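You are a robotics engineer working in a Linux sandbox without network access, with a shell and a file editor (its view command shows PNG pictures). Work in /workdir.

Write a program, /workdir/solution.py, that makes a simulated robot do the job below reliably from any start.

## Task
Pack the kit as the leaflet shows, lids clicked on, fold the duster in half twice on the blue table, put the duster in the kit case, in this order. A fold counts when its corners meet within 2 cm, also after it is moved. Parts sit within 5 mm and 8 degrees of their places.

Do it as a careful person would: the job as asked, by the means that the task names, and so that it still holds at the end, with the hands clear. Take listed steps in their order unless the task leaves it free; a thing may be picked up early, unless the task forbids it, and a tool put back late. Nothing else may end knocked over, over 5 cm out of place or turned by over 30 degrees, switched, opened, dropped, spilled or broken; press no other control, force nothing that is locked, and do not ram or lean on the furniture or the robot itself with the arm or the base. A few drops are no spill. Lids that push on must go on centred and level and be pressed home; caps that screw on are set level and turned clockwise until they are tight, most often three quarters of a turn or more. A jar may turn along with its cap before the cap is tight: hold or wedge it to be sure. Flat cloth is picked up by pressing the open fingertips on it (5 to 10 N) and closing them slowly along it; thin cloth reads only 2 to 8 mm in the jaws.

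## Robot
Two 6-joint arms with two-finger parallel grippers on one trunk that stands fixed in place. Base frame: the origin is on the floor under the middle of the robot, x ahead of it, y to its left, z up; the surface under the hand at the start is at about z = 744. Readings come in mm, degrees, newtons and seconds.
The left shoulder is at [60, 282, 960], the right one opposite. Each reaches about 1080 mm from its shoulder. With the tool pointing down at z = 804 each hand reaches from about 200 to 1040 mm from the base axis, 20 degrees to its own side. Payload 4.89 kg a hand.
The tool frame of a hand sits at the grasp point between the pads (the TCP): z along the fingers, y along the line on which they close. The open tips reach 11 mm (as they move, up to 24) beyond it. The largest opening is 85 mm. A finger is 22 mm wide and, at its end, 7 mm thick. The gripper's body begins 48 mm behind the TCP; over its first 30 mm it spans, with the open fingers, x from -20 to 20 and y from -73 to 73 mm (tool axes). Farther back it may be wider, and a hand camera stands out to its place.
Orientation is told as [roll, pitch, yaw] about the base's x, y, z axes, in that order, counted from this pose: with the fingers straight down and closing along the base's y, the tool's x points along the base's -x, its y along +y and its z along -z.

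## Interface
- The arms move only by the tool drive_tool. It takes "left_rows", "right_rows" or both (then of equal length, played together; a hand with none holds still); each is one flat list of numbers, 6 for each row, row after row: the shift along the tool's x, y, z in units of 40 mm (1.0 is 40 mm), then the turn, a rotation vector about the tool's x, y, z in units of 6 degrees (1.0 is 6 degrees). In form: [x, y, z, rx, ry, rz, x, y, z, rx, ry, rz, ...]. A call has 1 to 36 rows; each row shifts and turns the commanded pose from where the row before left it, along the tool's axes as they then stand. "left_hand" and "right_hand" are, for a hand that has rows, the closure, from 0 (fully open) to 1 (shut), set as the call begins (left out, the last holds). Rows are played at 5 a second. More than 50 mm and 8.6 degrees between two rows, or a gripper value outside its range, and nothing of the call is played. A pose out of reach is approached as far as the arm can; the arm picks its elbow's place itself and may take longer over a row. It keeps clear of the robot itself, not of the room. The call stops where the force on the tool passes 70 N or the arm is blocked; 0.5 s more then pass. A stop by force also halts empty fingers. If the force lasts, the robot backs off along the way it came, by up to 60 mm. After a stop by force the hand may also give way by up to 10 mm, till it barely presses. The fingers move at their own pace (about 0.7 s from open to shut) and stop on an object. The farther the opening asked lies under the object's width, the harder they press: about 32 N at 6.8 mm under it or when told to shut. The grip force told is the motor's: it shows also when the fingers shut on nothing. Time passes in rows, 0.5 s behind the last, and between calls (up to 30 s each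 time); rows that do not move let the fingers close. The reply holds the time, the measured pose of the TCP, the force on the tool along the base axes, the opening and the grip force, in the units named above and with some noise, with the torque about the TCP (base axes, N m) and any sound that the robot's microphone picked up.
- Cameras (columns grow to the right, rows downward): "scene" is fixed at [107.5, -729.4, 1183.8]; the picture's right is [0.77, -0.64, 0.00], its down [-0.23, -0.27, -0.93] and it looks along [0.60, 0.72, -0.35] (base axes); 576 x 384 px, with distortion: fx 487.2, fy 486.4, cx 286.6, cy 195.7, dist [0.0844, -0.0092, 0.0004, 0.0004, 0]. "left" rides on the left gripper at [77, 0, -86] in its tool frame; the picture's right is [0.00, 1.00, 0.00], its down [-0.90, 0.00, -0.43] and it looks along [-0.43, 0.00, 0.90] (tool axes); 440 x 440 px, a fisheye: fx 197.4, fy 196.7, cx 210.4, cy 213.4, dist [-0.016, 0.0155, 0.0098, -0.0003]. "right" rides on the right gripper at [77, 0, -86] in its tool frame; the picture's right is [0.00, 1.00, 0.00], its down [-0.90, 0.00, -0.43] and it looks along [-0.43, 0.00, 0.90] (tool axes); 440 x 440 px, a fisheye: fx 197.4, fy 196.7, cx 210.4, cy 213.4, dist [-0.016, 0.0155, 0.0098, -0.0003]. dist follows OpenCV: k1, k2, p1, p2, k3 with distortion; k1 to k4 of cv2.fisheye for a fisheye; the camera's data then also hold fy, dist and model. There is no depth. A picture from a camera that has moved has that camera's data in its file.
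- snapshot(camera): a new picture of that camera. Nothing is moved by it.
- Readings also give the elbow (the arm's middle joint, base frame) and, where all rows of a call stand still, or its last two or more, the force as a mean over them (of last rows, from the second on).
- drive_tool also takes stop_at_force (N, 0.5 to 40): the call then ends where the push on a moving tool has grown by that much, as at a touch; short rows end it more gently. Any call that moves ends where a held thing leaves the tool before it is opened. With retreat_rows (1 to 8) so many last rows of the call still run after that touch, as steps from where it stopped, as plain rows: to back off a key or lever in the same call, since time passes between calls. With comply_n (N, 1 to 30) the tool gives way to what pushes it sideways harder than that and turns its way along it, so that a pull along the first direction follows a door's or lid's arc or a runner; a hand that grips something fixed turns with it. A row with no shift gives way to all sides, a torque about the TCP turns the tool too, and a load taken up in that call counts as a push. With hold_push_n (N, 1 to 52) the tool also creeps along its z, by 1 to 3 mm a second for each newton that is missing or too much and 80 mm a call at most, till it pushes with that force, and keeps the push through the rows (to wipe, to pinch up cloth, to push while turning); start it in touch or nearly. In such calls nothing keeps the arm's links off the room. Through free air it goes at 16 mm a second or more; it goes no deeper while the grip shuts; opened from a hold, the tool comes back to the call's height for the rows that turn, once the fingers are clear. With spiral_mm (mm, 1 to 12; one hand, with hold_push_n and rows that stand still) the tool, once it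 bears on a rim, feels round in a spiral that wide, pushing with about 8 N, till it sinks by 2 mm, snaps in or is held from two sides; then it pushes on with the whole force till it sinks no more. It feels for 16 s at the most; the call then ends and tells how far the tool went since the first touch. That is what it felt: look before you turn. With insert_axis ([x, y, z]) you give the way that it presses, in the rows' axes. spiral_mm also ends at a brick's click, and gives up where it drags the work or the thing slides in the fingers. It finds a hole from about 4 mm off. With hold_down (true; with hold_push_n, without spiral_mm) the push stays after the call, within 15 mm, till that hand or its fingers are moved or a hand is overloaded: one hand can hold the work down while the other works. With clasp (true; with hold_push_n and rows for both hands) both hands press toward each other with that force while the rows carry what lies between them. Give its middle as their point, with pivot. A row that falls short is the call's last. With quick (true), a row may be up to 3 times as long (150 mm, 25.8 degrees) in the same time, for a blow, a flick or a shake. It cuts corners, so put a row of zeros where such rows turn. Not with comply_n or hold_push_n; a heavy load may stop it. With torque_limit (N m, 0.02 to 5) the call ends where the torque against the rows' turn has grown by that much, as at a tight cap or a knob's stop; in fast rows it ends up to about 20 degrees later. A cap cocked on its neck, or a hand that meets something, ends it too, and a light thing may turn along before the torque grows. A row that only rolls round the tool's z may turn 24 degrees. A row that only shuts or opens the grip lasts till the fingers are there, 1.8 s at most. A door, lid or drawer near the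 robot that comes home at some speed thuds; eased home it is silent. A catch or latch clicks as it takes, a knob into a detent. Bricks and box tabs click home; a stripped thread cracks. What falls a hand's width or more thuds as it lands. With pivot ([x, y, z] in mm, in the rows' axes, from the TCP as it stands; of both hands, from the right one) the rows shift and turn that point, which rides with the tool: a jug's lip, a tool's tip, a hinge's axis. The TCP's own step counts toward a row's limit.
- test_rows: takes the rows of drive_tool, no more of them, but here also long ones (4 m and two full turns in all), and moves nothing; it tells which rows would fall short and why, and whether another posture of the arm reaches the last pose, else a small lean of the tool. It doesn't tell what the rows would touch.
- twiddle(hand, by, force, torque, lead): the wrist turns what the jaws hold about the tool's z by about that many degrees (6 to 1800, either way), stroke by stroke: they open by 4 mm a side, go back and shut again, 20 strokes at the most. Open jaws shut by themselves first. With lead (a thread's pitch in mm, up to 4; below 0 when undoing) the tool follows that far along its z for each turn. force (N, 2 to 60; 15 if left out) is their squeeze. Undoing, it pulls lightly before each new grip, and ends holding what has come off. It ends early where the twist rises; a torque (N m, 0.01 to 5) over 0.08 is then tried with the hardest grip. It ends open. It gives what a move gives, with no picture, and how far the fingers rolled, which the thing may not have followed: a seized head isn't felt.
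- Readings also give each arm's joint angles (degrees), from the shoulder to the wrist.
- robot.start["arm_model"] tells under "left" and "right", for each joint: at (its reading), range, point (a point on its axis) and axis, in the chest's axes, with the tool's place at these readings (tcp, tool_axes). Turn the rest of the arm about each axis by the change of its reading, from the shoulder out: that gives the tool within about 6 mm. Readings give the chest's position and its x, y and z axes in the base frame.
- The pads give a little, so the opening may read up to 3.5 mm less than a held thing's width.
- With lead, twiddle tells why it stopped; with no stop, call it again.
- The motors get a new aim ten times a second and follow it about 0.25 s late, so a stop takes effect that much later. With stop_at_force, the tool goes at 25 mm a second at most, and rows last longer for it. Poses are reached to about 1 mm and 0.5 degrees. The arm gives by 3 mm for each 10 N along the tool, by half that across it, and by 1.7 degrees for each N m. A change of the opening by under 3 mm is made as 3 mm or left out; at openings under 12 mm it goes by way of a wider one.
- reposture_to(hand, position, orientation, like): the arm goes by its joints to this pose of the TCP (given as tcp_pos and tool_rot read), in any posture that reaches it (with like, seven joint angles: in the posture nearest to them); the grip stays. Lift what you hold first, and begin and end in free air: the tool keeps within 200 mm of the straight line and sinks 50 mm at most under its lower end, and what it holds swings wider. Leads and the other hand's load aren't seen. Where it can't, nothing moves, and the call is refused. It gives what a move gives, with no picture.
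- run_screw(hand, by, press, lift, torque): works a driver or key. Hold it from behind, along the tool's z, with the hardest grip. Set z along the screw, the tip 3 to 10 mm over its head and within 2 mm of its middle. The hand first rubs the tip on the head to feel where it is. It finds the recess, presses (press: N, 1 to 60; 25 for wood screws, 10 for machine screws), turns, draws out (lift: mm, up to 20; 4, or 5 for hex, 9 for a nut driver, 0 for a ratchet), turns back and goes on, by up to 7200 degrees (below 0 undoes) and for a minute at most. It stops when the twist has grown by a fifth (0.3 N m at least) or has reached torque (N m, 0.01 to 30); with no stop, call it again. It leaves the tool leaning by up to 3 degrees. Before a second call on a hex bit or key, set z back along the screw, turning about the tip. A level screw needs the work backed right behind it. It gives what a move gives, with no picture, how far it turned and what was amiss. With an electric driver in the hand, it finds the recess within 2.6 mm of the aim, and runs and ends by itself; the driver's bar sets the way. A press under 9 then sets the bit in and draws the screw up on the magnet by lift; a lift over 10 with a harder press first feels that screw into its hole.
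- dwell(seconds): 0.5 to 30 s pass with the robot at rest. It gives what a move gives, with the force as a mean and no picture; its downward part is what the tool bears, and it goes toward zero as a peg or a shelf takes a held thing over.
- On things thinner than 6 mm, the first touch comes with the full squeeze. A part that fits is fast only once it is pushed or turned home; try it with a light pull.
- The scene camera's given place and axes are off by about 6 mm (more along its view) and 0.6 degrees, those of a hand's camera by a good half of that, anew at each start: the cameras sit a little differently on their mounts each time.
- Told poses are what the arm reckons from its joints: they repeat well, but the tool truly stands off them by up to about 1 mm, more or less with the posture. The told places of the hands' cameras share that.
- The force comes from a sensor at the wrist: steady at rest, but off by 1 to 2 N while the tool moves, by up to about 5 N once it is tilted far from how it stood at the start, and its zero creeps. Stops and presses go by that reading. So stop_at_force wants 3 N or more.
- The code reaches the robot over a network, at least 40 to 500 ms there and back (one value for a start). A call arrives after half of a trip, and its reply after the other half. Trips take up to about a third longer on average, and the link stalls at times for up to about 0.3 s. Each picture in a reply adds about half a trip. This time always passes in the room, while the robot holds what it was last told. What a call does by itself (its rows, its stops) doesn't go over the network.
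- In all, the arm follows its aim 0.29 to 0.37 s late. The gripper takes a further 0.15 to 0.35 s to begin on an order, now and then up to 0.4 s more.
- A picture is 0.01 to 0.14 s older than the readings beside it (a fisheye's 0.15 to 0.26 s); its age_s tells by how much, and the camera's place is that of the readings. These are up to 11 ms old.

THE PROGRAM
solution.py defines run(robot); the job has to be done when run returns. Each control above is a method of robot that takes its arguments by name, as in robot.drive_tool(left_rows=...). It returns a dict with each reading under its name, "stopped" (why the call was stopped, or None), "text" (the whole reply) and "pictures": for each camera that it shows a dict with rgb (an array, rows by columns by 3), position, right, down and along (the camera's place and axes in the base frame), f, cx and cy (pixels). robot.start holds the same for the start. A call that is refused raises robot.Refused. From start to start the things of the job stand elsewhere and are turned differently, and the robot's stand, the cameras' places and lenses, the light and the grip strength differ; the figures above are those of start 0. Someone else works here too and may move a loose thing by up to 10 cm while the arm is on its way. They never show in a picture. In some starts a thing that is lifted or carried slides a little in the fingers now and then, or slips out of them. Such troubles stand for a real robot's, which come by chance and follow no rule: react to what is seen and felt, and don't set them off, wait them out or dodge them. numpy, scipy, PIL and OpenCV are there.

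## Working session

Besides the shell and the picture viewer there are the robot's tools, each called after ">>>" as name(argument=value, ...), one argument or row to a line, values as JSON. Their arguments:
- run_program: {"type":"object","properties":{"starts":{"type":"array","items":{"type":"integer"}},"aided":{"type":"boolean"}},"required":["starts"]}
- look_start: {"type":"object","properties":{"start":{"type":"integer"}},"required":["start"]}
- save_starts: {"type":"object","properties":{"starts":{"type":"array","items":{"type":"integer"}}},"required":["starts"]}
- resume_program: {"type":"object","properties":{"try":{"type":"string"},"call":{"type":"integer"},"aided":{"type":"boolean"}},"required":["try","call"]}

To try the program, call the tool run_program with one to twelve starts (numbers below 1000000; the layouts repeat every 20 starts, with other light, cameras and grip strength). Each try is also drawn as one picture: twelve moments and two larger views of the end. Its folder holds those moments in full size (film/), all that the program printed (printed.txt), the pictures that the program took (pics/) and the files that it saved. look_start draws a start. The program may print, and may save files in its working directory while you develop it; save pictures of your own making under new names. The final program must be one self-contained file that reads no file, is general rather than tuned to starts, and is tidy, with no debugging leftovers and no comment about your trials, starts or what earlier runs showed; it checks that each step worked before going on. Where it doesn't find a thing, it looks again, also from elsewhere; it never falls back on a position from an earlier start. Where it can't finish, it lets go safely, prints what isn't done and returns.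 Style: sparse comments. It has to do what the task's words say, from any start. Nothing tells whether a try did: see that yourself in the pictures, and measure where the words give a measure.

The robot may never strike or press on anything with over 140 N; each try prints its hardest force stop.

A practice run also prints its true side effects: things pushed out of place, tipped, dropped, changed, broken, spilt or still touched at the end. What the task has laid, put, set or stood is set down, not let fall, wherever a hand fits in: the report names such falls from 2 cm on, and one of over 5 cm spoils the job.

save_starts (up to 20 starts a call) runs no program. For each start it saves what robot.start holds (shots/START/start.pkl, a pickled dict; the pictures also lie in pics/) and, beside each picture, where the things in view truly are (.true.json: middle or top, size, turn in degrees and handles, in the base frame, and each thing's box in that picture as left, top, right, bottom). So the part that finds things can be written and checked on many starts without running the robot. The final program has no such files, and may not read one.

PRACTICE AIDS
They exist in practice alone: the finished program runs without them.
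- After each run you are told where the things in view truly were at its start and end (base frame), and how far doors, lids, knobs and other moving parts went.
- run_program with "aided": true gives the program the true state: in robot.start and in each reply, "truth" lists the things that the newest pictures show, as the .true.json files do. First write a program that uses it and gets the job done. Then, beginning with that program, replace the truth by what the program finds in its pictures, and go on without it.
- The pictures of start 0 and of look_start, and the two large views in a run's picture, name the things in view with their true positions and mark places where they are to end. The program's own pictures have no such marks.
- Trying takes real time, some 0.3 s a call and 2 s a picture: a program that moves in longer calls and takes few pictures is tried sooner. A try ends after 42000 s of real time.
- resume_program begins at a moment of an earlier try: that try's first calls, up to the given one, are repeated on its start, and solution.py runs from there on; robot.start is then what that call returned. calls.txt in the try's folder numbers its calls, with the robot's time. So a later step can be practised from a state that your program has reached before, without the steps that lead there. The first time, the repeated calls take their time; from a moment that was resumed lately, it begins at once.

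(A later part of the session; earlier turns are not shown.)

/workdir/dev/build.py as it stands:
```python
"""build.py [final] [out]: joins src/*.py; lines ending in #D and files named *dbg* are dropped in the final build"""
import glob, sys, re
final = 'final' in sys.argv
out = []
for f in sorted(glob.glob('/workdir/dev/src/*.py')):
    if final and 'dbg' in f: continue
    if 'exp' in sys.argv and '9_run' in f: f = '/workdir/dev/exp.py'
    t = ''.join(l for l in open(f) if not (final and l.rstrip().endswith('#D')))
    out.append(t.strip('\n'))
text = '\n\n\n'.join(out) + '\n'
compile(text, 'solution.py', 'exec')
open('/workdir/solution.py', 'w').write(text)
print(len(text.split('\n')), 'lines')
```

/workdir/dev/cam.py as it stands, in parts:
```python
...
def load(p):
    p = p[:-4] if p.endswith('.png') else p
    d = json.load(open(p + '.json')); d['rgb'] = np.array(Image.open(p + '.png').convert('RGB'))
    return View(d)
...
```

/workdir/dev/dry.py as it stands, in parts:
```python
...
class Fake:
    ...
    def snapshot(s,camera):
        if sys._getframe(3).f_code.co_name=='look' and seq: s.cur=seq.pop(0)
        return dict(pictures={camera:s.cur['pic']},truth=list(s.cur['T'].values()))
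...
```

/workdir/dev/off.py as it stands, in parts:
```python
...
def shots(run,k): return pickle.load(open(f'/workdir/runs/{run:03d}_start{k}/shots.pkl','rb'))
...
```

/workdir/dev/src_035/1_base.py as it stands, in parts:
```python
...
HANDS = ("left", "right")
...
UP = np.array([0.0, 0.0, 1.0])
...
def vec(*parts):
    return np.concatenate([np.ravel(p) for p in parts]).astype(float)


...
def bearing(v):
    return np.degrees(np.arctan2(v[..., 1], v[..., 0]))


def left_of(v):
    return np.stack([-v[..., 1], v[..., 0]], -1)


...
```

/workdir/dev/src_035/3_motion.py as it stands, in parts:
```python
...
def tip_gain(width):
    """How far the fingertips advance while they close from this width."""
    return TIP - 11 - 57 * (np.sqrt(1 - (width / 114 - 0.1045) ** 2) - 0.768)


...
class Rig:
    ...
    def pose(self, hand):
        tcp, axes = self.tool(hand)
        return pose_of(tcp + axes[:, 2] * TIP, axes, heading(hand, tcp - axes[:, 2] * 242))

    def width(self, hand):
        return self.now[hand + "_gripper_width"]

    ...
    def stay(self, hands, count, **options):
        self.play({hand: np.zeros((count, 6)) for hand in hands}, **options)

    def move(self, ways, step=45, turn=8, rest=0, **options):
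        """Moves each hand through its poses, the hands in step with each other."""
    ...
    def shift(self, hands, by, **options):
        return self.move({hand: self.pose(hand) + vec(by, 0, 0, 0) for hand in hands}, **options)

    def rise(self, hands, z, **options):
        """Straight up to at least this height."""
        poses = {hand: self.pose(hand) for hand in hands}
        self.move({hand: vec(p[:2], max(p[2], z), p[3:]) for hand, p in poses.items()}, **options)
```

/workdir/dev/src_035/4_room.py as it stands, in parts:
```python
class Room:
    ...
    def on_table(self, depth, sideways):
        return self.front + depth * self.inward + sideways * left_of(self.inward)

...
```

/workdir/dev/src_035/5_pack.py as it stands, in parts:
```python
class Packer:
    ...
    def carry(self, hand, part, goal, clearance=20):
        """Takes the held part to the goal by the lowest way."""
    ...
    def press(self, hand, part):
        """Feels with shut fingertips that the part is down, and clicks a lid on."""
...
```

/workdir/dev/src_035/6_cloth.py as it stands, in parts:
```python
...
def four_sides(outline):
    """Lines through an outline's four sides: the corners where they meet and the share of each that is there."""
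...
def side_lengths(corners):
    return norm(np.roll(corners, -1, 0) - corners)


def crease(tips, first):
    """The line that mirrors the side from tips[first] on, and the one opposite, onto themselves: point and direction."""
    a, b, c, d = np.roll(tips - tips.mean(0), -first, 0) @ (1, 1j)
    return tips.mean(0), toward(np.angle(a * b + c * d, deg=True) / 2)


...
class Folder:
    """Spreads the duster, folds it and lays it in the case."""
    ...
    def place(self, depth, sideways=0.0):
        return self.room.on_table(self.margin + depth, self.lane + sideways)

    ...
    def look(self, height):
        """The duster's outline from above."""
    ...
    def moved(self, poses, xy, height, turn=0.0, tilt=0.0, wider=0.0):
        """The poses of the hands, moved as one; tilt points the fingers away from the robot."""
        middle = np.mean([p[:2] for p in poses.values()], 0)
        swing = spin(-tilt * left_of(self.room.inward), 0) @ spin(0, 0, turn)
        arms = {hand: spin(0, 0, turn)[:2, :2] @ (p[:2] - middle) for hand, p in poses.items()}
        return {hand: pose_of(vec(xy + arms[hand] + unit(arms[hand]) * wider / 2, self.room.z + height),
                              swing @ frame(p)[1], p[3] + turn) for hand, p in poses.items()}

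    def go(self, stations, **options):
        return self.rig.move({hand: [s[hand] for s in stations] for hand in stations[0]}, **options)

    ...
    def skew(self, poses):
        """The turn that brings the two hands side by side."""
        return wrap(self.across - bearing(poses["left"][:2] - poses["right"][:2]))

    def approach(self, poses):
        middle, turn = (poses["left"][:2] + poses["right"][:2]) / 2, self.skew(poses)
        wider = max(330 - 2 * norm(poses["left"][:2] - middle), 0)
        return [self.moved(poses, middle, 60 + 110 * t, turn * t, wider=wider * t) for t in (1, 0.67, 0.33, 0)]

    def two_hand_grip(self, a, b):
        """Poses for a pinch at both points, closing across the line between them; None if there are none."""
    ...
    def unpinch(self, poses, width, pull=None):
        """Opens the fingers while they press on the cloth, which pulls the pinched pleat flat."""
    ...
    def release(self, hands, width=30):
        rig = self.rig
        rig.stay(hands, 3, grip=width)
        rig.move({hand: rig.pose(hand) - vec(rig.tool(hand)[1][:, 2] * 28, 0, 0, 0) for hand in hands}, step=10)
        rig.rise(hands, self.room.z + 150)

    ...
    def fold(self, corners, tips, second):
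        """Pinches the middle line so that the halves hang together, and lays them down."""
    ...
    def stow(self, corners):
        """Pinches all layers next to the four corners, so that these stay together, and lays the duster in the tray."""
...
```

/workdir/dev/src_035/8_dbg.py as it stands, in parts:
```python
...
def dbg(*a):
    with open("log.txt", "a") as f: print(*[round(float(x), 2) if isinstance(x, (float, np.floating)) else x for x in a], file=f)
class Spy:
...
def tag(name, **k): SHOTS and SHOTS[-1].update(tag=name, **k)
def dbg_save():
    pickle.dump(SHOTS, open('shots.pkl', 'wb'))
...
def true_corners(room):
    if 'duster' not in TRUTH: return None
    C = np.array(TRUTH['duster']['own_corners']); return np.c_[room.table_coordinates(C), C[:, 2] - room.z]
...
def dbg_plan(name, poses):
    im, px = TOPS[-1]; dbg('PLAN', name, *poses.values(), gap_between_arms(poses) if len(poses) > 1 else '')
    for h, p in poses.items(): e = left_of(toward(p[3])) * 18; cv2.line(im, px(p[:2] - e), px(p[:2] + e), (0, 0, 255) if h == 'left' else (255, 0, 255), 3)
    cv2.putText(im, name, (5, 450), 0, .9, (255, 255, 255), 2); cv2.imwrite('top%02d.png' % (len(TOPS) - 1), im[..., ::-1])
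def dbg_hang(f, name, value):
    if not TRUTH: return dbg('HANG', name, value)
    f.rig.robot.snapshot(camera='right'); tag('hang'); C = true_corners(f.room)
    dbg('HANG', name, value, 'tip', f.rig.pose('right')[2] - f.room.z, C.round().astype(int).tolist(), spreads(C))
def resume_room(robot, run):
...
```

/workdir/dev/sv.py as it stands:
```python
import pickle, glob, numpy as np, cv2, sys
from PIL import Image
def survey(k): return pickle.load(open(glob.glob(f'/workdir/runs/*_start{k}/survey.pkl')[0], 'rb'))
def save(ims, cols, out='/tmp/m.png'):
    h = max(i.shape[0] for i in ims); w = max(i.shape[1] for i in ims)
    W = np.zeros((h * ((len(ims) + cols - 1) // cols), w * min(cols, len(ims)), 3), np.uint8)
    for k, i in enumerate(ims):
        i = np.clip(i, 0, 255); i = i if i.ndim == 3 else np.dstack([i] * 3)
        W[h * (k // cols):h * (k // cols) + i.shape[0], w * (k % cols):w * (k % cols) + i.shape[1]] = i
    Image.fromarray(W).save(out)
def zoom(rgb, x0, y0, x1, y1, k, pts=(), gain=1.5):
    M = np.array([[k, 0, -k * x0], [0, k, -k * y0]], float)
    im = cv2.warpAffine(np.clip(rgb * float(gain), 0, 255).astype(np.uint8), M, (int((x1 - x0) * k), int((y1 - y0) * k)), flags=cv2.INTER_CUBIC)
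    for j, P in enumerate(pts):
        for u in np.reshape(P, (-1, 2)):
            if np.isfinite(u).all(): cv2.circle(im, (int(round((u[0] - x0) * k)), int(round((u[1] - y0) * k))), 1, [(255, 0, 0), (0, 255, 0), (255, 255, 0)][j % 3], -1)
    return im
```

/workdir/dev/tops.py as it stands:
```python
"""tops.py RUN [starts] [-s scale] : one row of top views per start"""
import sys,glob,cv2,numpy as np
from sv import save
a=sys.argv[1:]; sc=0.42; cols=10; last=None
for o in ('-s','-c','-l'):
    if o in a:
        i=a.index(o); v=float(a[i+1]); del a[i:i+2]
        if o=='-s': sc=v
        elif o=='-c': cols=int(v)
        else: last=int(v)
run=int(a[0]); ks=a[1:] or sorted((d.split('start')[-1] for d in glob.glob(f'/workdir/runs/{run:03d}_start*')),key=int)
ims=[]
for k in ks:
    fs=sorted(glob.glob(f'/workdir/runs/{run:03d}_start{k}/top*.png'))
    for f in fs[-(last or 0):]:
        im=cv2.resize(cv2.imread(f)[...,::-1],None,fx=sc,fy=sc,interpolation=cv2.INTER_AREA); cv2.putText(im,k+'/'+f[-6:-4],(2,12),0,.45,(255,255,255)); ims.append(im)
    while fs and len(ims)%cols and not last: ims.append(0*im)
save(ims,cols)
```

>>> resume_program(
  try="035_start63",
  call=237,
  aided=true,
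)

```text
start 63: the program ran to its end; ended at 690 s after 61 calls; force stops 0; side effects: none; picture: runs/036_start63/film.png
truly, at the start (base frame, mm): kit case middle [630.0, -339.0, 753.0], turned 95.0 degrees; cleaner bottle middle [429.0, 44.0, 789.0], turned -155.0 degrees; suede brush middle [381.0, 329.0, 758.0], turned 108.0 degrees; brown cream jar middle [456.0, -87.0, 761.0], turned -97.0 degrees; black cream jar middle [603.0, 330.0, 761.0], turned 163.0 degrees; bottle cap middle [402.0, 228.0, 753.0], turned 24.0 degrees; brown jar lid middle [618.0, 1.0, 747.0], turned 149.0 degrees; black jar lid middle [674.0, -97.0, 747.0], turned 130.0 degrees; duster middle [660.0, 234.0, 761.0], its own corners [[582.0, 294.0, 747.0], [650.0, 224.0, 742.0], [615.0, 183.0, 764.0], [696.0, 334.0, 742.0]], 26% lying open; blue table top [680.0, -60.0, 741.0], turned -86.0 degrees; kit case top [677.0, -336.0, 745.0], turned 95.0 degrees; kit leaflet middle [927.0, -169.0, 868.0], turned -86.0 degrees
truly, at the end (base frame, mm): kit case middle [632.0, -340.0, 753.0], turned 95.0 degrees; cleaner bottle middle [540.0, -454.0, 799.0], turned 98.0 degrees; suede brush middle [525.0, -246.0, 768.0], turned 95.0 degrees; black cream jar middle [531.0, -314.0, 771.0], turned 122.0 degrees; bottle cap middle [540.0, -454.0, 840.0], turned -126.0 degrees; black jar lid middle [531.0, -314.0, 790.0], turned 58.0 degrees; duster middle [358.0, 124.0, 748.0], its own corners [[339.0, 165.0, 744.0], [297.0, 191.0, 744.0], [299.0, 193.0, 743.0], [286.0, 160.0, 729.0]], 23% lying open; blue table top [680.0, -60.0, 741.0], turned -86.0 degrees; kit case top [679.0, -336.0, 745.0], turned 95.0 degrees
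```

```bash
cd /workdir; ls -d runs/036*; grep -E "^(SHEET|PLAN|HANG|WIDTH|TROUBLE)|out of reach|stopped" runs/036_*/log.txt | grep -v "as was" | sed 's/array//g; s/  */ /g' | cut -c1-190
```

```text
runs/036_start63
SHEET 0 True 86038 [[398, -84, 2], [401, 211, 3], [110, 210, 3], [105, -80, 3]] 10:295 20:411 21:291 30:292 31:415 32:289 1.0
WIDTH [2.4, 2.4] [([ 0.17, 0.57, 12.41, -0.1 , 0.4 , -0.08]), ([ 0.03, 0.6 , 11.51, -0.3 , 0.19, 0.31])]
HANG hang 121.76 tip 162.57 [[-40, 388, 31], [254, 394, 30], [255, 401, 36], [-38, 401, 34]] 10:294 20:294 21:9 30:13 31:292 32:292
SHEET 1 True 37336 [[-17, 256, -37], [253, 262, 2], [252, 262, 5], [-26, 262, -26]] 10:272 20:272 21:3 30:15 31:281 32:280 0.48
HANG under 0 tip -8.64 [[-14, 255, -38], [253, 262, 2], [252, 262, 5], [-20, 261, -30]] 10:270 20:269 21:3 30:12 31:275 32:274
HANG lifted 0 tip 22.99 [[-29, 239, -12], [253, 262, 2], [252, 262, 5], [-28, 238, 2]] 10:283 20:282 21:3 30:14 31:282 32:281
WIDTH [3.2]
HANG shut 0 tip 6.18 [[-22, 223, -24], [248, 262, 2], [247, 262, 4], [-25, 230, -16]] 10:274 20:273 21:2 30:10 31:276 32:275
HANG up 0 tip 285.61 [[-62, 238, 245], [-36, 255, 39], [-18, 252, 42], [-65, 243, 286]] 10:208 20:208 21:18 30:41 31:248 32:248
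HANG down 0 tip 169.71 [[-61, 238, 129], [-28, 254, -77], [-11, 250, -74], [-65, 242, 170]] 10:209 20:209 21:17 30:41 31:250 32:249
HANG drawn 0 tip 71.34 [[154, 238, 44], [-16, 263, 5], [-14, 267, 1], [161, 240, 83]] 10:175 20:175 21:6 30:39 31:194 32:194
HANG over 0 tip 68.86 [[35, 232, 14], [-6, 263, 6], [-4, 266, 3], [4, 221, 47]] 10:52 20:53 21:4 30:46 31:60 32:63
HANG laid 0 tip 11.15 [[33, 241, 4], [-6, 268, 5], [-4, 271, 3], [-19, 236, -11]] 10:47 20:47 21:4 30:53 31:38 32:40
HANG free 0 tip 150.72 [[35, 241, 4], [-6, 269, 4], [-4, 271, 3], [-19, 239, -11]] 10:49 20:48 21:3 30:55 31:36 32:38
SHEET 2 True 17886 [[35, 241, 4], [-6, 269, 4], [-4, 271, 3], [-19, 239, -11]] 10:49 20:48 21:3 30:55 31:36 32:38 0.23
 689.8 right_han=0.25 r [316.7, 191.9, 896.4] [-24.5, 6.7, 68.1] F[1.4, 1.7, -1.6] w64.0 right hand out of reach, approached as far as the arm can: row 5 (row 5: the arm would meet the other
TROUBLE a hand did not get where it was sent
```

```bash
cd /workdir/dev && cat > peek.py <<'E'
"""peek.py RUN [tags] : pictures with these tags"""
import sys,glob,pickle,cv2
from sv import save
SH=pickle.load(open(glob.glob('/workdir/runs/%03d_*/shots.pkl'%int(sys.argv[1]))[0],'rb')); tags=sys.argv[2:] or ['peek']; ims=[]
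for t in tags:
  for s in SH:
    if s['tag']==t:
        im=s['pic']['rgb']; im=(cv2.resize(im[40:330,60:380],None,fx=1.2,fy=1.2) if t=='peek' else cv2.resize(im[20:419],(384,348))).copy(); cv2.putText(im,s.get('label',''),(2,14),0,.5,(255,0,0)); ims.append(im)
save(ims,5)
E
python3 peek.py 36 peek own sheet
```

```text
(no output)
```

View /tmp/m.png

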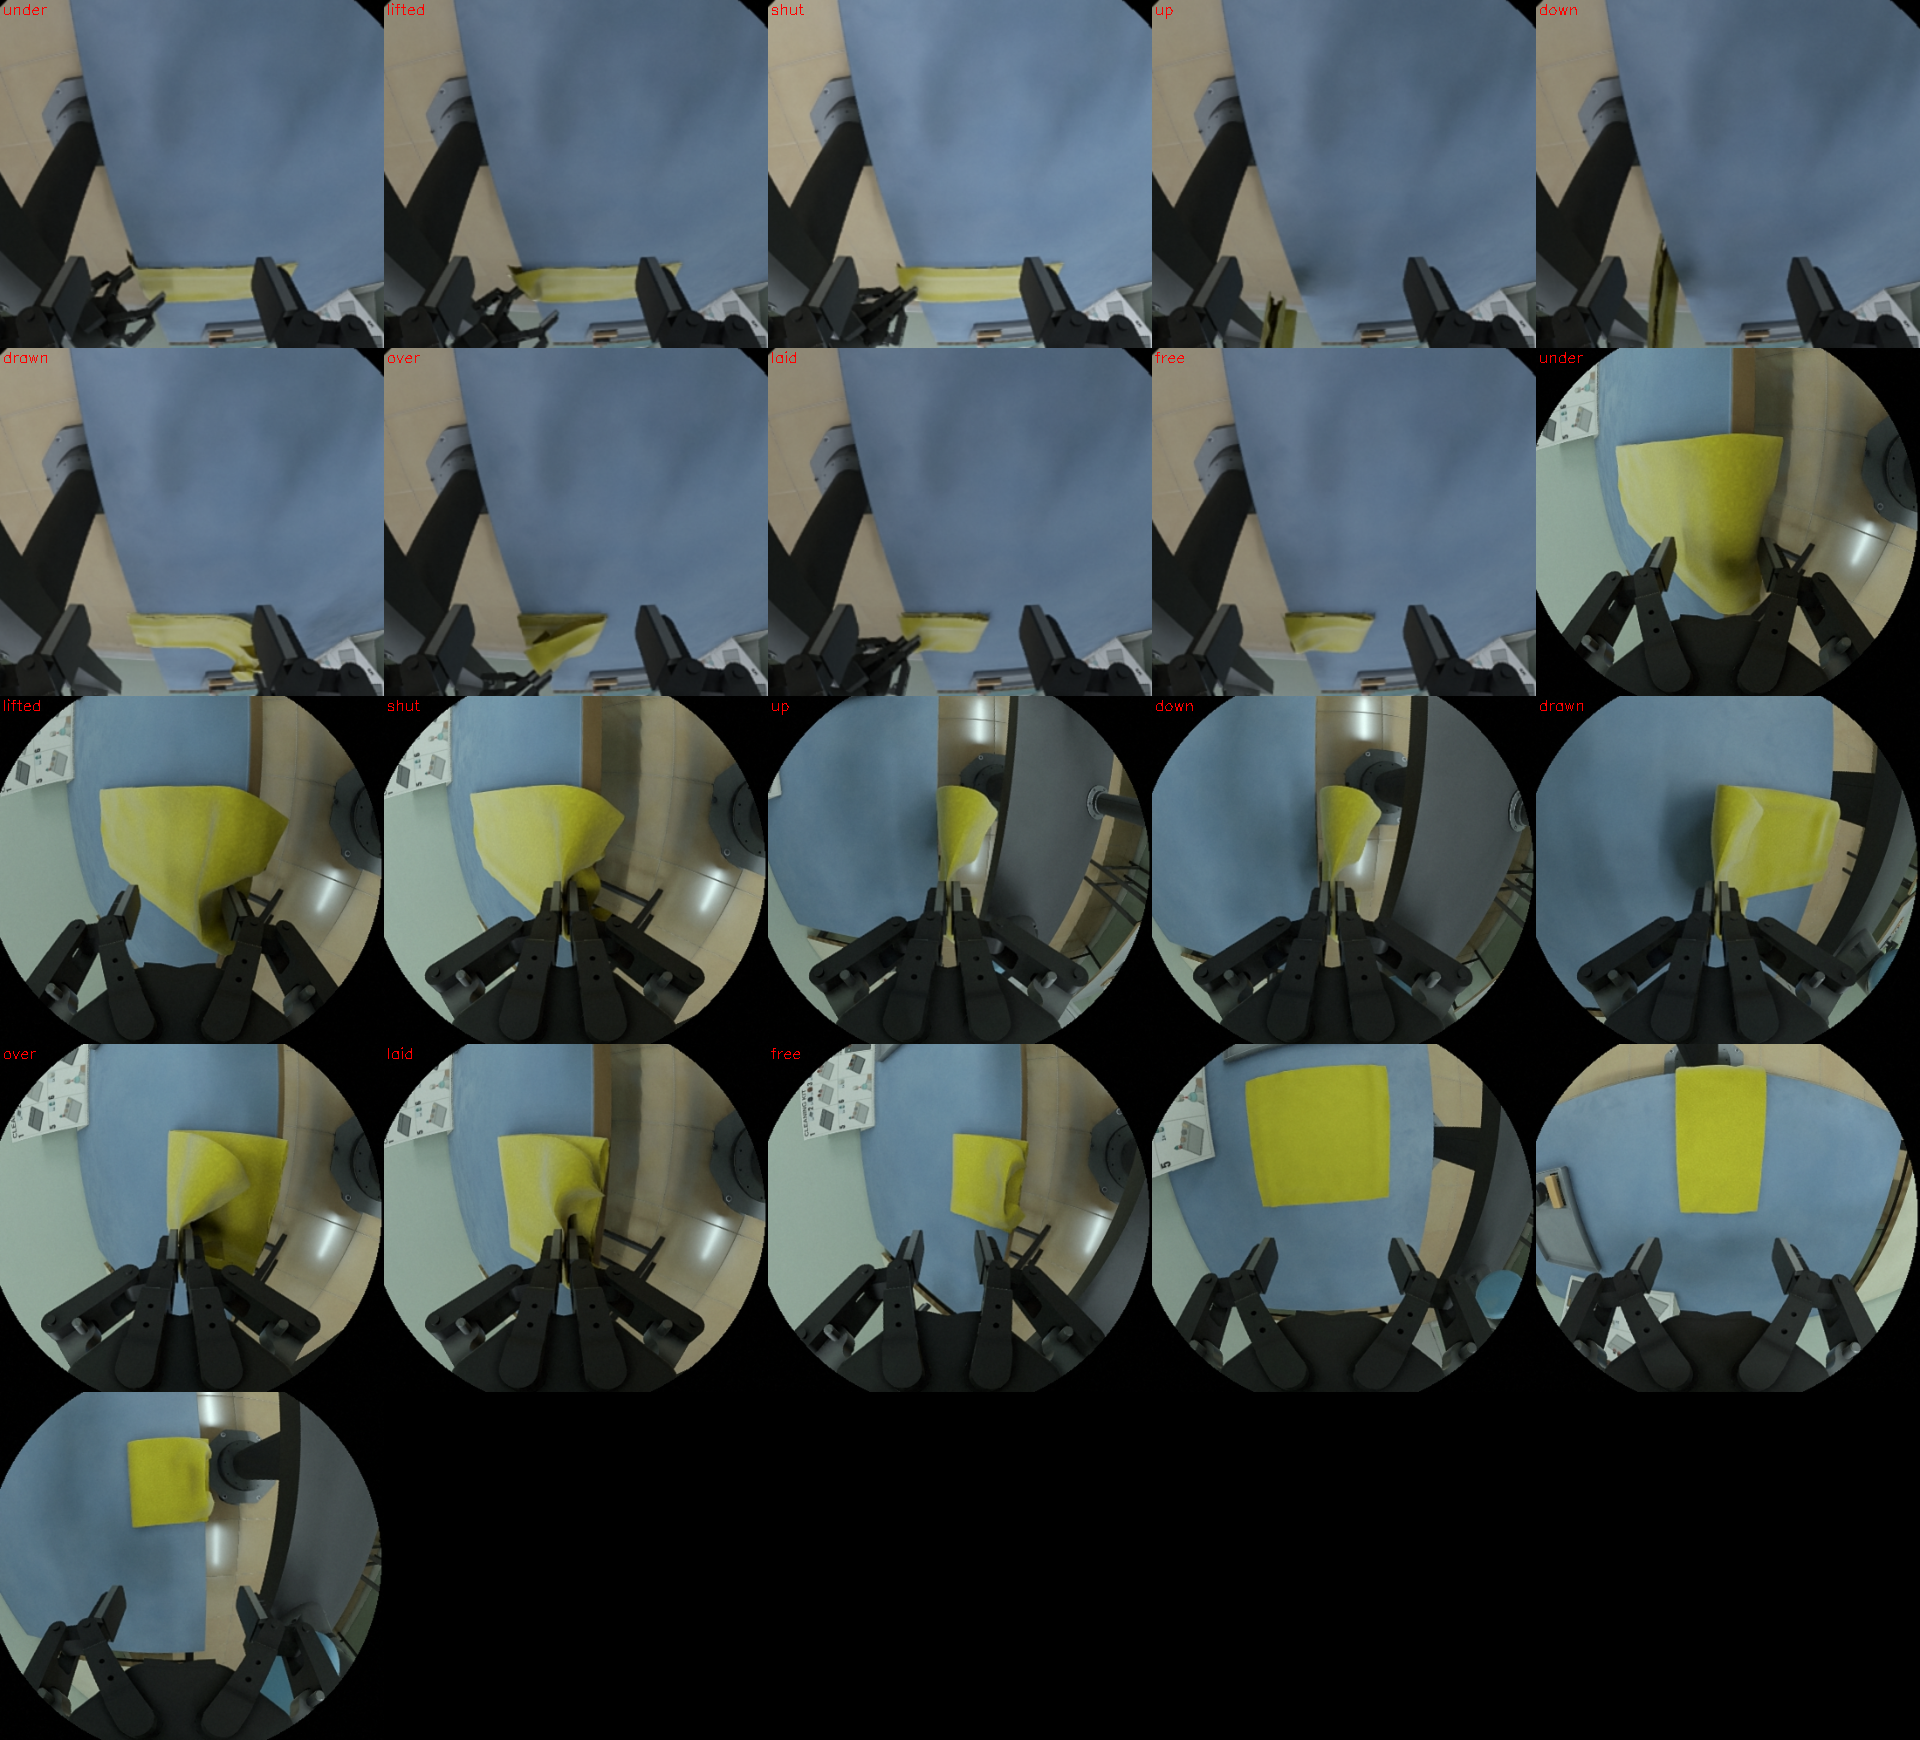

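```bash
cd /workdir && cp dev/exp.py dev/exp036.py
cat > dev/exp.py <<'E'
def run(robot):
    robot = Spy(robot)
    try:
        room = resume_room(robot, 35); f = Folder(room); rig = room.rig; f.middle = f.place(170)
        corners = four_sides(f.look(240).outline)[0]; f.length = side_lengths(corners).mean()
        f.fold(corners, corners, False); f.look(180); h = 'right'
        def now(): robot.snapshot(camera=h); tag('own'); return true_corners(room)
        for force, steps, lean in ((45, 1, 0), (20, 1, 0), (7, 1, 0), (3, 1, 0), (7, 6, 0), (20, 6, 0), (20, 1, 16), (45, 1, 16)):
            C = now(); xy = room.on_table(C[:, 0].mean() - 40, C[:, 1].mean()); p = {h: vec(xy, room.z + 2, bearing(room.inward), lean * room.inward)}
            rig.move({h: p[h] + vec(0, 0, 60, 0, 0, 0)}, grip=50)
            push = f.press(p, 50, force); z0 = rig.pose(h)[2] - room.z + tip_gain(50)
            for w in np.linspace(50, 0, steps + 1)[1:]: rig.stay([h], 5 if steps == 1 else 2, grip=w, hold_push_n=push)
            F = rig.force(h); rig.shift([h], UP * (6 + 0.46 * F[2]), step=7)
            D = now(); dbg('TRY', force, steps, lean, 'z', z0, 'F', F, 'w', rig.width(h), 'from', C.round().astype(int).tolist(), 'moved', (D - C).round().astype(int).tolist())
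            push = f.press(p, 0, force)
            for w in (20, 40, 56): rig.stay([h], 3, grip=w, hold_push_n=push)
            rig.rise([h], room.z + 100)
        f.look(180)
    except Trouble as t:
        dbg('TROUBLE', t)
    finally:
        dbg_save()
E
python3 dev/build.py exp && python3 dev/dry.py 35 71 3 4 5 8 2>&1 | tail -3
```

```text
1502 lines
166
    1010.8 left_hand
```

>>> resume_program(
  try="035_start63",
  call=237,
  aided=true,
)

```text
start 63: the program ran to its end; ended at 655 s after 32 calls; force stops 0; side effects: kit cloth is still touched; picture: runs/037_start63/film.png
truly, at the start (base frame, mm): kit case middle [630.0, -339.0, 753.0], turned 95.0 degrees; cleaner bottle middle [429.0, 44.0, 789.0], turned -155.0 degrees; suede brush middle [381.0, 329.0, 758.0], turned 108.0 degrees; brown cream jar middle [456.0, -87.0, 761.0], turned -97.0 degrees; black cream jar middle [603.0, 330.0, 761.0], turned 163.0 degrees; bottle cap middle [402.0, 228.0, 753.0], turned 24.0 degrees; brown jar lid middle [618.0, 1.0, 747.0], turned 149.0 degrees; black jar lid middle [674.0, -97.0, 747.0], turned 130.0 degrees; duster middle [660.0, 234.0, 761.0], its own corners [[582.0, 294.0, 747.0], [650.0, 224.0, 742.0], [615.0, 183.0, 764.0], [696.0, 334.0, 742.0]], 26% lying open; blue table top [680.0, -60.0, 741.0], turned -86.0 degrees; kit case top [677.0, -336.0, 745.0], turned 95.0 degrees; kit leaflet middle [927.0, -169.0, 868.0], turned -86.0 degrees
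truly, at the end (base frame, mm): kit case middle [632.0, -340.0, 753.0], turned 95.0 degrees; cleaner bottle middle [540.0, -454.0, 799.0], turned 98.0 degrees; suede brush middle [525.0, -246.0, 768.0], turned 95.0 degrees; brown cream jar middle [537.0, -389.0, 771.0], turned 152.0 degrees; black cream jar middle [531.0, -314.0, 771.0], turned 122.0 degrees; bottle cap middle [540.0, -454.0, 840.0], turned -126.0 degrees; brown jar lid middle [537.0, -389.0, 790.0], turned 38.0 degrees; black jar lid middle [531.0, -314.0, 790.0], turned 58.0 degrees; duster middle [484.0, -3.0, 745.0], its own corners [[570.0, -120.0, 743.0], [558.0, 119.0, 745.0], [547.0, 121.0, 743.0], [567.0, -119.0, 742.0]], 46% lying open; blue table top [680.0, -60.0, 741.0], turned -86.0 degrees; kit case top [679.0, -336.0, 745.0], turned 95.0 degrees; kit leaflet middle [927.0, -169.0, 868.0], turned -86.0 degrees
```

```bash
cd /workdir; cat > dev/ex.sh <<'E'
d=$(ls -d /workdir/runs/* | tail -1); echo $d; grep -E "^(SHEET|TRY|HANG|WIDTH|TROUBLE)|out of reach|stopped" $d/log.txt | grep -v "as was" | sed 's/\[array.*//; s/  */ /g; s/, /,/g' | cut -c1-${1:-200}
E
bash dev/ex.sh
```

```text
/workdir/runs/037_start63
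SHEET 0 True 86022 [[398,-84,2],[401,211,3],[110,210,3],[105,-80,3]] 10:295 20:411 21:291 30:292 31:415 32:289 1.0
WIDTH [2.8,2.4] 
HANG hang 121.74 tip 161.58 [[369,-85,34],[364,210,33],[352,207,33],[356,-85,30]] 10:294 20:293 21:12 30:13 31:294 32:291
HANG laid 25 tip 13.7 [[233,-84,3],[233,211,6],[222,210,3],[230,-83,2]] 10:295 20:294 21:11 30:3 31:294 32:293
SHEET 1 True 44315 [[233,-84,3],[232,211,6],[221,210,3],[230,-83,2]] 10:295 20:294 21:11 30:3 31:294 32:293 0.51
TRY 45 1 0 z -35.03 F [-5.88 1.13 45.64] w 76.9 from [[233,-84,3],[232,211,6],[221,210,3],[230,-83,2]] moved [[13,26,0],[18,-32,-1],[18,-27,1],[13,26,0]]
 654.5 r [505.0,-1.6,779.2] [-0.1,0.1,3.7] F[0.5,0.5,-0.1] w30.4 stopped in row 4 (right hand): the held thing left the tool; the commanded pose is now the measured one
TROUBLE stopped in row 4 (right hand): the held thing left the tool; the commanded pose is now the measured one
```

```bash
cd /workdir && sed -i 's/((45, 1, 0), (20, 1, 0), (7, 1, 0), (3, 1, 0), (7, 6, 0), (20, 6, 0), (20, 1, 16), (45, 1, 16))/((16, 1, 0), (7, 1, 0), (3, 1, 0), (7, 6, 0), (16, 6, 0), (7, 1, 16), (16, 1, 16), (11, 1, 0), (22, 1, 0))/' dev/exp.py && python3 dev/build.py exp; grep -E "^    [0-9]" runs/037_start63/log.txt | tail -7 | cut -c1-230
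```

```text
1502 lines
    638.0 hold_push=45.33 r [506.6, -0.7, 751.0] [0.0, -0.3, 3.6] F[-0.8, -0.9, 16.2] w58.0
    640.3 hold_push=45.33 r [506.0, -0.8, 726.8] [0.0, -0.3, 3.6] F[0.6, -0.4, 9.1] w88.1
    642.0 hold_push=45.33 r [506.5, -0.8, 726.2] [0.2, -0.9, 3.6] F[-7.6, -6.6, 44.9] w88.1
    643.6 hold_push=45.33 r [506.5, -0.7, 726.2] [0.2, -0.9, 3.6] F[-6.9, -6.1, 43.3] w88.1
    650.3 hold_push=45.33 right_han=1.00 r [507.6, 1.6, 726.1] [0.2, -0.7, 3.6] F[-2.6, 3.2, 35.3] w88.1
    652.9 r [506.1, -0.7, 737.4] [0.0, -0.1, 3.7] F[-0.6, 1.6, 10.0] w76.9
    654.5 r [505.0, -1.6, 779.2] [-0.1, 0.1, 3.7] F[0.5, 0.5, -0.1] w30.4 stopped in row 4 (right hand): the held thing left the tool; the commanded pose is now the measured one
```

>>> resume_program(
  try="035_start63",
  call=237,
  aided=true,
)

```text
start 63: the program ran to its end; ended at 660 s after 37 calls; force stops 0; side effects: none; picture: runs/038_start63/film.png
truly, at the start (base frame, mm): kit case middle [630.0, -339.0, 753.0], turned 95.0 degrees; cleaner bottle middle [429.0, 44.0, 789.0], turned -155.0 degrees; suede brush middle [381.0, 329.0, 758.0], turned 108.0 degrees; brown cream jar middle [456.0, -87.0, 761.0], turned -97.0 degrees; black cream jar middle [603.0, 330.0, 761.0], turned 163.0 degrees; bottle cap middle [402.0, 228.0, 753.0], turned 24.0 degrees; brown jar lid middle [618.0, 1.0, 747.0], turned 149.0 degrees; black jar lid middle [674.0, -97.0, 747.0], turned 130.0 degrees; duster middle [660.0, 234.0, 761.0], its own corners [[582.0, 294.0, 747.0], [650.0, 224.0, 742.0], [615.0, 183.0, 764.0], [696.0, 334.0, 742.0]], 26% lying open; blue table top [680.0, -60.0, 741.0], turned -86.0 degrees; kit case top [677.0, -336.0, 745.0], turned 95.0 degrees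; kit leaflet middle [927.0, -169.0, 868.0], turned -86.0 degrees
truly, at the end (base frame, mm): kit case middle [632.0, -340.0, 753.0], turned 95.0 degrees; cleaner bottle middle [540.0, -454.0, 799.0], turned 98.0 degrees; suede brush middle [525.0, -246.0, 768.0], turned 95.0 degrees; brown cream jar middle [537.0, -389.0, 771.0], turned 152.0 degrees; black cream jar middle [531.0, -314.0, 771.0], turned 122.0 degrees; bottle cap middle [540.0, -454.0, 840.0], turned -126.0 degrees; brown jar lid middle [537.0, -389.0, 790.0], turned 38.0 degrees; black jar lid middle [531.0, -314.0, 790.0], turned 58.0 degrees; duster middle [485.0, -9.0, 745.0], its own corners [[579.0, -125.0, 742.0], [542.0, 127.0, 746.0], [533.0, 133.0, 743.0], [571.0, -135.0, 742.0]], 47% lying open; blue table top [680.0, -60.0, 741.0], turned -86.0 degrees; kit case top [679.0, -336.0, 745.0], turned 95.0 degrees; kit leaflet middle [927.0, -169.0, 868.0], turned -86.0 degrees
```

```bash
cd /workdir; bash dev/ex.sh
```

```text
/workdir/runs/038_start63
SHEET 0 True 86019 [[398,-84,2],[401,211,3],[110,210,3],[105,-80,3]] 10:295 20:411 21:291 30:292 31:415 32:289 1.0
WIDTH [2.8,2.4] 
HANG hang 121.74 tip 161.56 [[368,-86,34],[363,209,31],[354,207,32],[357,-85,30]] 10:295 20:293 21:9 30:12 31:293 32:291
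HANG laid 25 tip 15.28 [[230,-85,4],[233,210,6],[222,209,3],[228,-84,2]] 10:295 20:294 21:11 30:2 31:294 32:293
SHEET 1 True 44319 [[231,-85,3],[233,210,6],[222,209,3],[228,-84,2]] 10:295 20:294 21:11 30:3 31:294 32:293 0.51
TRY 16 1 0 z 1.67 F [ 0.62 1.11 16.83] w 3.2 from [[231,-85,3],[233,210,6],[222,209,3],[228,-84,2]] moved [[21,37,-1],[3,-31,0],[5,-21,0],[14,25,0]]
 659.6 r [504.9,-2.2,842.5] [0.0,-0.1,3.6] F[0.7,0.5,-0.2] w55.6 stopped in row 3 (right hand): the held thing left the tool; the commanded pose is now the measured one
TROUBLE stopped in row 3 (right hand): the held thing left the tool; the commanded pose is now the measured one
```

```bash
cd /workdir && grep -E "^    [0-9]" runs/038_start63/log.txt | tail -9 | cut -c1-200; python3 - <<'E'
t=open('/workdir/dev/exp.py').read()
t=t.replace("            rig.rise([h], room.z + 100)\n","            for _ in range(2):\n                try: rig.rise([h], room.z + 100)\n                except Trouble: pass\n").replace("((16, 1, 0), (7, 1, 0), (3, 1, 0), (7, 6, 0), (16, 6, 0),","((7, 6, 0), (7, 1, 0), (3, 1, 0), (16, 6, 0), (16, 1, 0),")
open('/workdir/dev/exp.py','w').write(t)
E
python3 dev/build.py exp
```

```text
    643.6 r [504.4, -2.8, 772.5] [0.1, -0.3, 4.1] F[0.2, -0.2, -0.1] w3.2
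    645.3 r [504.8, -2.3, 782.4] [-0.1, 0.1, 3.6] F[0.4, 0.2, -0.4] w3.2
    647.5 stop_at_f=3.00 r [504.6, -2.3, 771.1] [0.0, 0.1, 3.6] F[1.5, 0.2, 0.9] w3.2 stopped in row 7 (right hand): the force on the tool changed by as much as was asked; the commanded pose now l
    649.1 hold_push=15.57 r [505.6, -1.9, 766.8] [0.0, 0.1, 3.7] F[-1.8, -2.6, 14.6] w3.2
    650.8 hold_push=15.57 r [505.4, -2.0, 766.7] [0.1, 0.0, 3.7] F[-0.6, -1.0, 14.7] w3.2
    653.3 hold_push=15.57 right_han=0.76 r [505.6, -1.5, 766.0] [-0.2, -0.3, 3.6] F[-0.6, -0.9, 15.9] w20.4
    655.8 hold_push=15.57 right_han=0.53 r [505.5, -1.4, 763.9] [-0.4, -0.2, 3.6] F[-0.9, 0.2, 16.5] w41.2
    658.3 hold_push=15.57 right_han=0.34 r [505.2, -2.2, 759.7] [0.0, -0.3, 3.6] F[0.4, -0.5, 14.3] w59.2
    659.6 r [504.9, -2.2, 842.5] [0.0, -0.1, 3.6] F[0.7, 0.5, -0.2] w55.6 stopped in row 3 (right hand): the held thing left the tool; the commanded pose is now the measured one
1504 lines
```

>>> resume_program(
  try="035_start63",
  call=237,
  aided=true,
)

```text
start 63: the program ran to its end; ended at 941 s after 189 calls; force stops 0; side effects: none; picture: runs/039_start63/film.png
truly, at the start (base frame, mm): kit case middle [630.0, -339.0, 753.0], turned 95.0 degrees; cleaner bottle middle [429.0, 44.0, 789.0], turned -155.0 degrees; suede brush middle [381.0, 329.0, 758.0], turned 108.0 degrees; brown cream jar middle [456.0, -87.0, 761.0], turned -97.0 degrees; black cream jar middle [603.0, 330.0, 761.0], turned 163.0 degrees; bottle cap middle [402.0, 228.0, 753.0], turned 24.0 degrees; brown jar lid middle [618.0, 1.0, 747.0], turned 149.0 degrees; black jar lid middle [674.0, -97.0, 747.0], turned 130.0 degrees; duster middle [660.0, 234.0, 761.0], its own corners [[582.0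, 294.0, 747.0], [650.0, 224.0, 742.0], [615.0, 183.0, 764.0], [696.0, 334.0, 742.0]], 26% lying open; blue table top [680.0, -60.0, 741.0], turned -86.0 degrees; kit case top [677.0, -336.0, 745.0], turned 95.0 degrees; kit leaflet middle [927.0, -169.0, 868.0], turned -86.0 degrees
truly, at the end (base frame, mm): kit case middle [632.0, -340.0, 753.0], turned 95.0 degrees; cleaner bottle middle [540.0, -454.0, 799.0], turned 98.0 degrees; suede brush middle [525.0, -246.0, 768.0], turned 95.0 degrees; brown cream jar middle [537.0, -389.0, 771.0], turned 152.0 degrees; black cream jar middle [531.0, -314.0, 771.0], turned 122.0 degrees; bottle cap middle [540.0, -454.0, 840.0], turned -126.0 degrees; brown jar lid middle [537.0, -389.0, 790.0], turned 38.0 degrees; black jar lid middle [531.0, -314.0, 790.0], turned 58.0 degrees; duster middle [509.0, 5.0, 745.0], its own corners [[613.0, -95.0, 742.0], [561.0, 134.0, 746.0], [557.0, 137.0, 743.0], [610.0, -101.0, 742.0]], 47% lying open; blue table top [680.0, -60.0, 741.0], turned -86.0 degrees; kit case top [679.0, -336.0, 745.0], turned 95.0 degrees; kit leaflet middle [927.0, -169.0, 868.0], turned -86.0 degrees
```

```bash
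cd /workdir; bash dev/ex.sh | tail -n +6
```

```text
SHEET 1 True 44442 [[232,-85,3],[233,210,6],[220,210,3],[230,-83,2]] 10:295 20:295 21:13 30:3 31:293 32:293 0.51
TRY 7 6 0 z 1.97 F [1.07 1.36 6.49] w 3.6 from [[232,-85,3],[233,210,6],[220,210,3],[230,-83,2]] moved [[18,25,0],[11,-24,-2],[13,-20,0],[18,24,0]]
TRY 7 1 0 z 2.07 F [0.12 0.21 7.62] w 4.1 from [[242,-77,3],[234,206,5],[222,208,3],[240,-76,2]] moved [[25,34,0],[16,-23,0],[17,-19,0],[25,34,0]]
TRY 3 1 0 z 2.47 F [1.06 0.3 3.09] w 4.1 from [[253,-68,4],[231,206,5],[220,209,3],[252,-67,2]] moved [[15,31,-1],[19,-26,0],[19,-24,0],[16,27,0]]
TRY 16 6 0 z 1.87 F [ 0.29 -0.12 15.98] w 3.6 from [[256,-67,3],[241,197,6],[231,199,3],[253,-69,2]] moved [[14,28,-1],[15,-25,0],[16,-22,0],[15,26,0]]
TRY 16 1 0 z 1.87 F [ 0.68 0.71 15.95] w 4.3 from [[263,-66,3],[246,192,7],[237,196,4],[259,-69,2]] moved [[16,31,-1],[16,-23,-1],[17,-20,0],[17,30,0]]
 802.3 r [527.8,0.6,842.1] [0.0,-0.1,3.9] F[0.1,0.0,-0.3] w55.6 stopped in row 3 (right hand): the held thing left the tool; the commanded pose is now the measured one
TRY 7 1 16 z 4.54 F [ 0.22 -0.61 6.71] w 4.8 from [[269,-65,3],[246,194,7],[239,198,4],[265,-68,2]] moved [[13,29,-1],[15,-25,0],[15,-23,0],[14,27,0]]
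TRY 16 1 16 z 4.23 F [ 1.95 0.54 16.36] w 4.1 from [[276,-59,3],[251,189,7],[246,192,4],[274,-61,2]] moved [[9,24,0],[12,-19,-1],[12,-18,0],[11,23,0]]
 866.7 r [534.8,2.5,840.9] [0.3,-16.0,3.5] F[0.6,0.6,-0.9] w55.6 stopped in row 3 (right hand): the held thing left the tool; the commanded pose is now the measured one
TRY 11 1 0 z 2.17 F [ 0.65 -2.5 11.09] w 4.1 from [[283,-49,3],[254,193,6],[250,196,3],[282,-51,2]] moved [[16,32,-1],[10,-15,0],[11,-16,0],[15,29,0]]
TRY 22 1 0 z 1.77 F [ 0.52 -2.92 22.05] w 8.4 from [[285,-53,3],[241,214,6],[237,215,4],[281,-58,2]] moved [[6,22,-1],[13,-24,-1],[13,-23,-1],[6,23,0]]
 937.7 r [536.2,17.6,843.2] [0.2,0.1,4.1] F[1.4,0.3,-0.3] w54.7 stopped in row 3 (right hand): the held thing left the tool; the commanded pose is now the measured one
SHEET 2 True 39608 [[291,-37,2],[254,195,6],[250,198,3],[287,-43,2]] 10:234 20:238 21:5 30:6 31:240 32:243 0.47
```

```bash
cd /workdir
cat > dev/exp.py <<'E'
class F(Folder):
    def pinch(self, poses, width, thickness=0.6):
        rig, hands = self.rig, list(poses)
        force = self.press(poses, width, 7)
        for opening in vec(np.arange(width - 5, 12, -6), 0):
            rig.stay(hands, 2 if opening else 4, grip=opening, hold_push_n=force)
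        rig.shift(hands, UP * 14, step=7)
        dbg("WIDTH", [rig.width(hand) for hand in hands]); dbg_hang(self, 'pinched', 0)
        return {hand: rig.pose(hand) for hand in hands}
    def fold(self, corners, tips, second):
        room = self.room
        mids, lengths = (corners + np.roll(corners, -1, 0)) / 2, side_lengths(corners)
        i = lengths[:2].argmax() if second else abs((mids[:2] - mids[2:]) @ room.inward).argmin()
        middle, along = crease(tips, i); along = along * np.sign(along @ room.inward)
        reach = np.sort((mids[[i, i + 2]] - middle) @ along) + vec(26 if second else 14, -14)
        poses = self.two_hand_grip(*(middle + reach[:, None] * along))
        dbg_plan("fold", poses)
        self.go(self.approach(poses), grip=50)
        poses = self.pinch(poses, 50)
        hang, turn = self.length / 2 - 25, self.skew(poses)
        self.open_side = -np.sign(turn) * left_of(room.inward) - room.inward
        at = lambda d: room.on_table(d, self.lane)
        self.carry([self.moved(poses, middle, hang + 40)], step=20)
        self.carry([self.moved(poses, middle + (at(-30) - middle) * t, hang + 40, turn * t, -20 * t) for t in np.linspace(0.125, 1, 8)], step=25, rest=5)
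        dbg_hang(self, "hang", hang)
        end = 190
        self.carry([self.moved(poses, at(depth), height, turn, -lean) for depth, height, lean in (
            (-30, hang - 40, 20), (20, hang - 45, 25), (70, 45, 35), (110, 28, 35), (end - 20, 18, 35), (end, 14, 35))], step=12)
        self.release(HANDS, 20)
        self.middle = at(end - 55)

def run(robot):
    robot = Spy(robot)
    try:
        room = resume_room(robot, 35); f = F(room); rig = room.rig; f.middle = f.place(170)
        corners = four_sides(f.look(240).outline)[0]; f.length = side_lengths(corners).mean()
        f.fold(corners, corners, False); corners = four_sides(f.look(180).outline)[0]
        f.fold(corners, corners, True); corners = four_sides(f.look(180).outline)[0]
        f.stow(corners); f.look(180)
    except Trouble as t:
        dbg('TROUBLE', t)
    finally:
        dbg_save()
E
python3 dev/build.py exp && python3 dev/dry.py 35 71 3 4 5 8 2>&1 | tail -3
```

```text
1523 lines
93
    905.4 left_hand=
```

>>> resume_program(
  try="035_start63",
  call=237,
  aided=true,
)

```text
start 63: the program ran to its end; ended at 759 s after 79 calls; force stops 0; side effects: none; picture: runs/040_start63/film.png
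truly, at the start (base frame, mm): kit case middle [630.0, -339.0, 753.0], turned 95.0 degrees; cleaner bottle middle [429.0, 44.0, 789.0], turned -155.0 degrees; suede brush middle [381.0, 329.0, 758.0], turned 108.0 degrees; brown cream jar middle [456.0, -87.0, 761.0], turned -97.0 degrees; black cream jar middle [603.0, 330.0, 761.0], turned 163.0 degrees; bottle cap middle [402.0, 228.0, 753.0], turned 24.0 degrees; brown jar lid middle [618.0, 1.0, 747.0], turned 149.0 degrees; black jar lid middle [674.0, -97.0, 747.0], turned 130.0 degrees; duster middle [660.0, 234.0, 761.0], its own corners [[582.0, 294.0, 747.0], [650.0, 224.0, 742.0], [615.0, 183.0, 764.0], [696.0, 334.0, 742.0]], 26% lying open; blue table top [680.0, -60.0, 741.0], turned -86.0 degrees; kit case top [677.0, -336.0, 745.0], turned 95.0 degrees; kit leaflet middle [927.0, -169.0, 868.0], turned -86.0 degrees
truly, at the end (base frame, mm): kit case middle [632.0, -340.0, 753.0], turned 95.0 degrees; cleaner bottle middle [540.0, -454.0, 799.0], turned 98.0 degrees; suede brush middle [525.0, -246.0, 768.0], turned 95.0 degrees; brown cream jar middle [537.0, -389.0, 771.0], turned 152.0 degrees; black cream jar middle [531.0, -314.0, 771.0], turned 122.0 degrees; bottle cap middle [540.0, -454.0, 840.0], turned -126.0 degrees; brown jar lid middle [537.0, -389.0, 790.0], turned 38.0 degrees; black jar lid middle [531.0, -314.0, 790.0], turned 58.0 degrees; duster middle [709.0, -319.0, 755.0], its own corners [[790.0, -362.0, 757.0], [609.0, -420.0, 746.0], [616.0, -419.0, 748.0], [797.0, -336.0, 742.0]], 37% lying open; blue table top [680.0, -60.0, 741.0], turned -86.0 degrees; kit case top [679.0, -336.0, 745.0], turned 95.0 degrees; kit leaflet middle [927.0, -169.0, 868.0], turned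 -86.0 degrees
```

```bash
cd /workdir; bash dev/ex.sh; python3 dev/tops.py 40 -s 0.8 -c 4
```

```text
/workdir/runs/040_start63
SHEET 0 True 86044 [[398,-84,2],[401,211,3],[110,210,3],[105,-80,3]] 10:295 20:411 21:291 30:292 31:415 32:289 1.0
WIDTH [2.4,2.4]
HANG pinched 0 tip 11.61 [[381,-85,2],[384,212,3],[128,211,3],[124,-82,2]] 10:297 20:389 21:256 30:256 31:392 32:293
HANG hang 121.76 tip 161.87 [[-33,-84,30],[-35,210,29],[-44,209,36],[-48,-85,35]] 10:293 20:292 21:11 30:15 31:295 32:293
SHEET 1 True 43696 [[57,-84,3],[58,212,2],[62,209,4],[60,-85,5]] 10:295 20:292 21:6 30:3 31:296 32:293 0.52
WIDTH [3.6,5.2]
HANG pinched 0 tip 14.68 [[62,-66,4],[65,196,2],[69,193,4],[58,-49,4]] 10:262 20:259 21:6 30:17 31:245 32:242
HANG hang 121.76 tip 162.65 [[-42,-12,26],[-48,-3,26],[-57,-2,35],[-26,-17,47]] 10:10 20:19 21:12 30:27 31:33 32:36
SHEET 2 True 22723 [[54,-9,2],[52,-4,3],[60,-5,8],[71,-17,2]] 10:5 20:9 21:9 30:19 31:23 32:17 0.26
WIDTH [2.8]
HANG pinched 0 tip 15.21 [[59,-4,2],[64,8,5],[74,8,7],[77,-12,2]] 10:12 20:19 21:10 30:19 31:23 32:21
HANG hang 141.74 tip 245.21 [[439,-297,39],[402,-216,213],[410,-219,223],[449,-289,41]] 10:195 20:201 21:13 30:12 31:192 32:198
HANG laid 141.74 tip 24.21 [[448,-306,17],[292,-323,6],[303,-324,7],[457,-287,2]] 10:156 20:145 21:11 30:26 31:168 32:158
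SHEET 3 True 32973 [[449,-315,17],[265,-361,6],[272,-361,8],[458,-290,2]] 10:190 20:183 21:7 30:30 31:205 32:199 0.37
```

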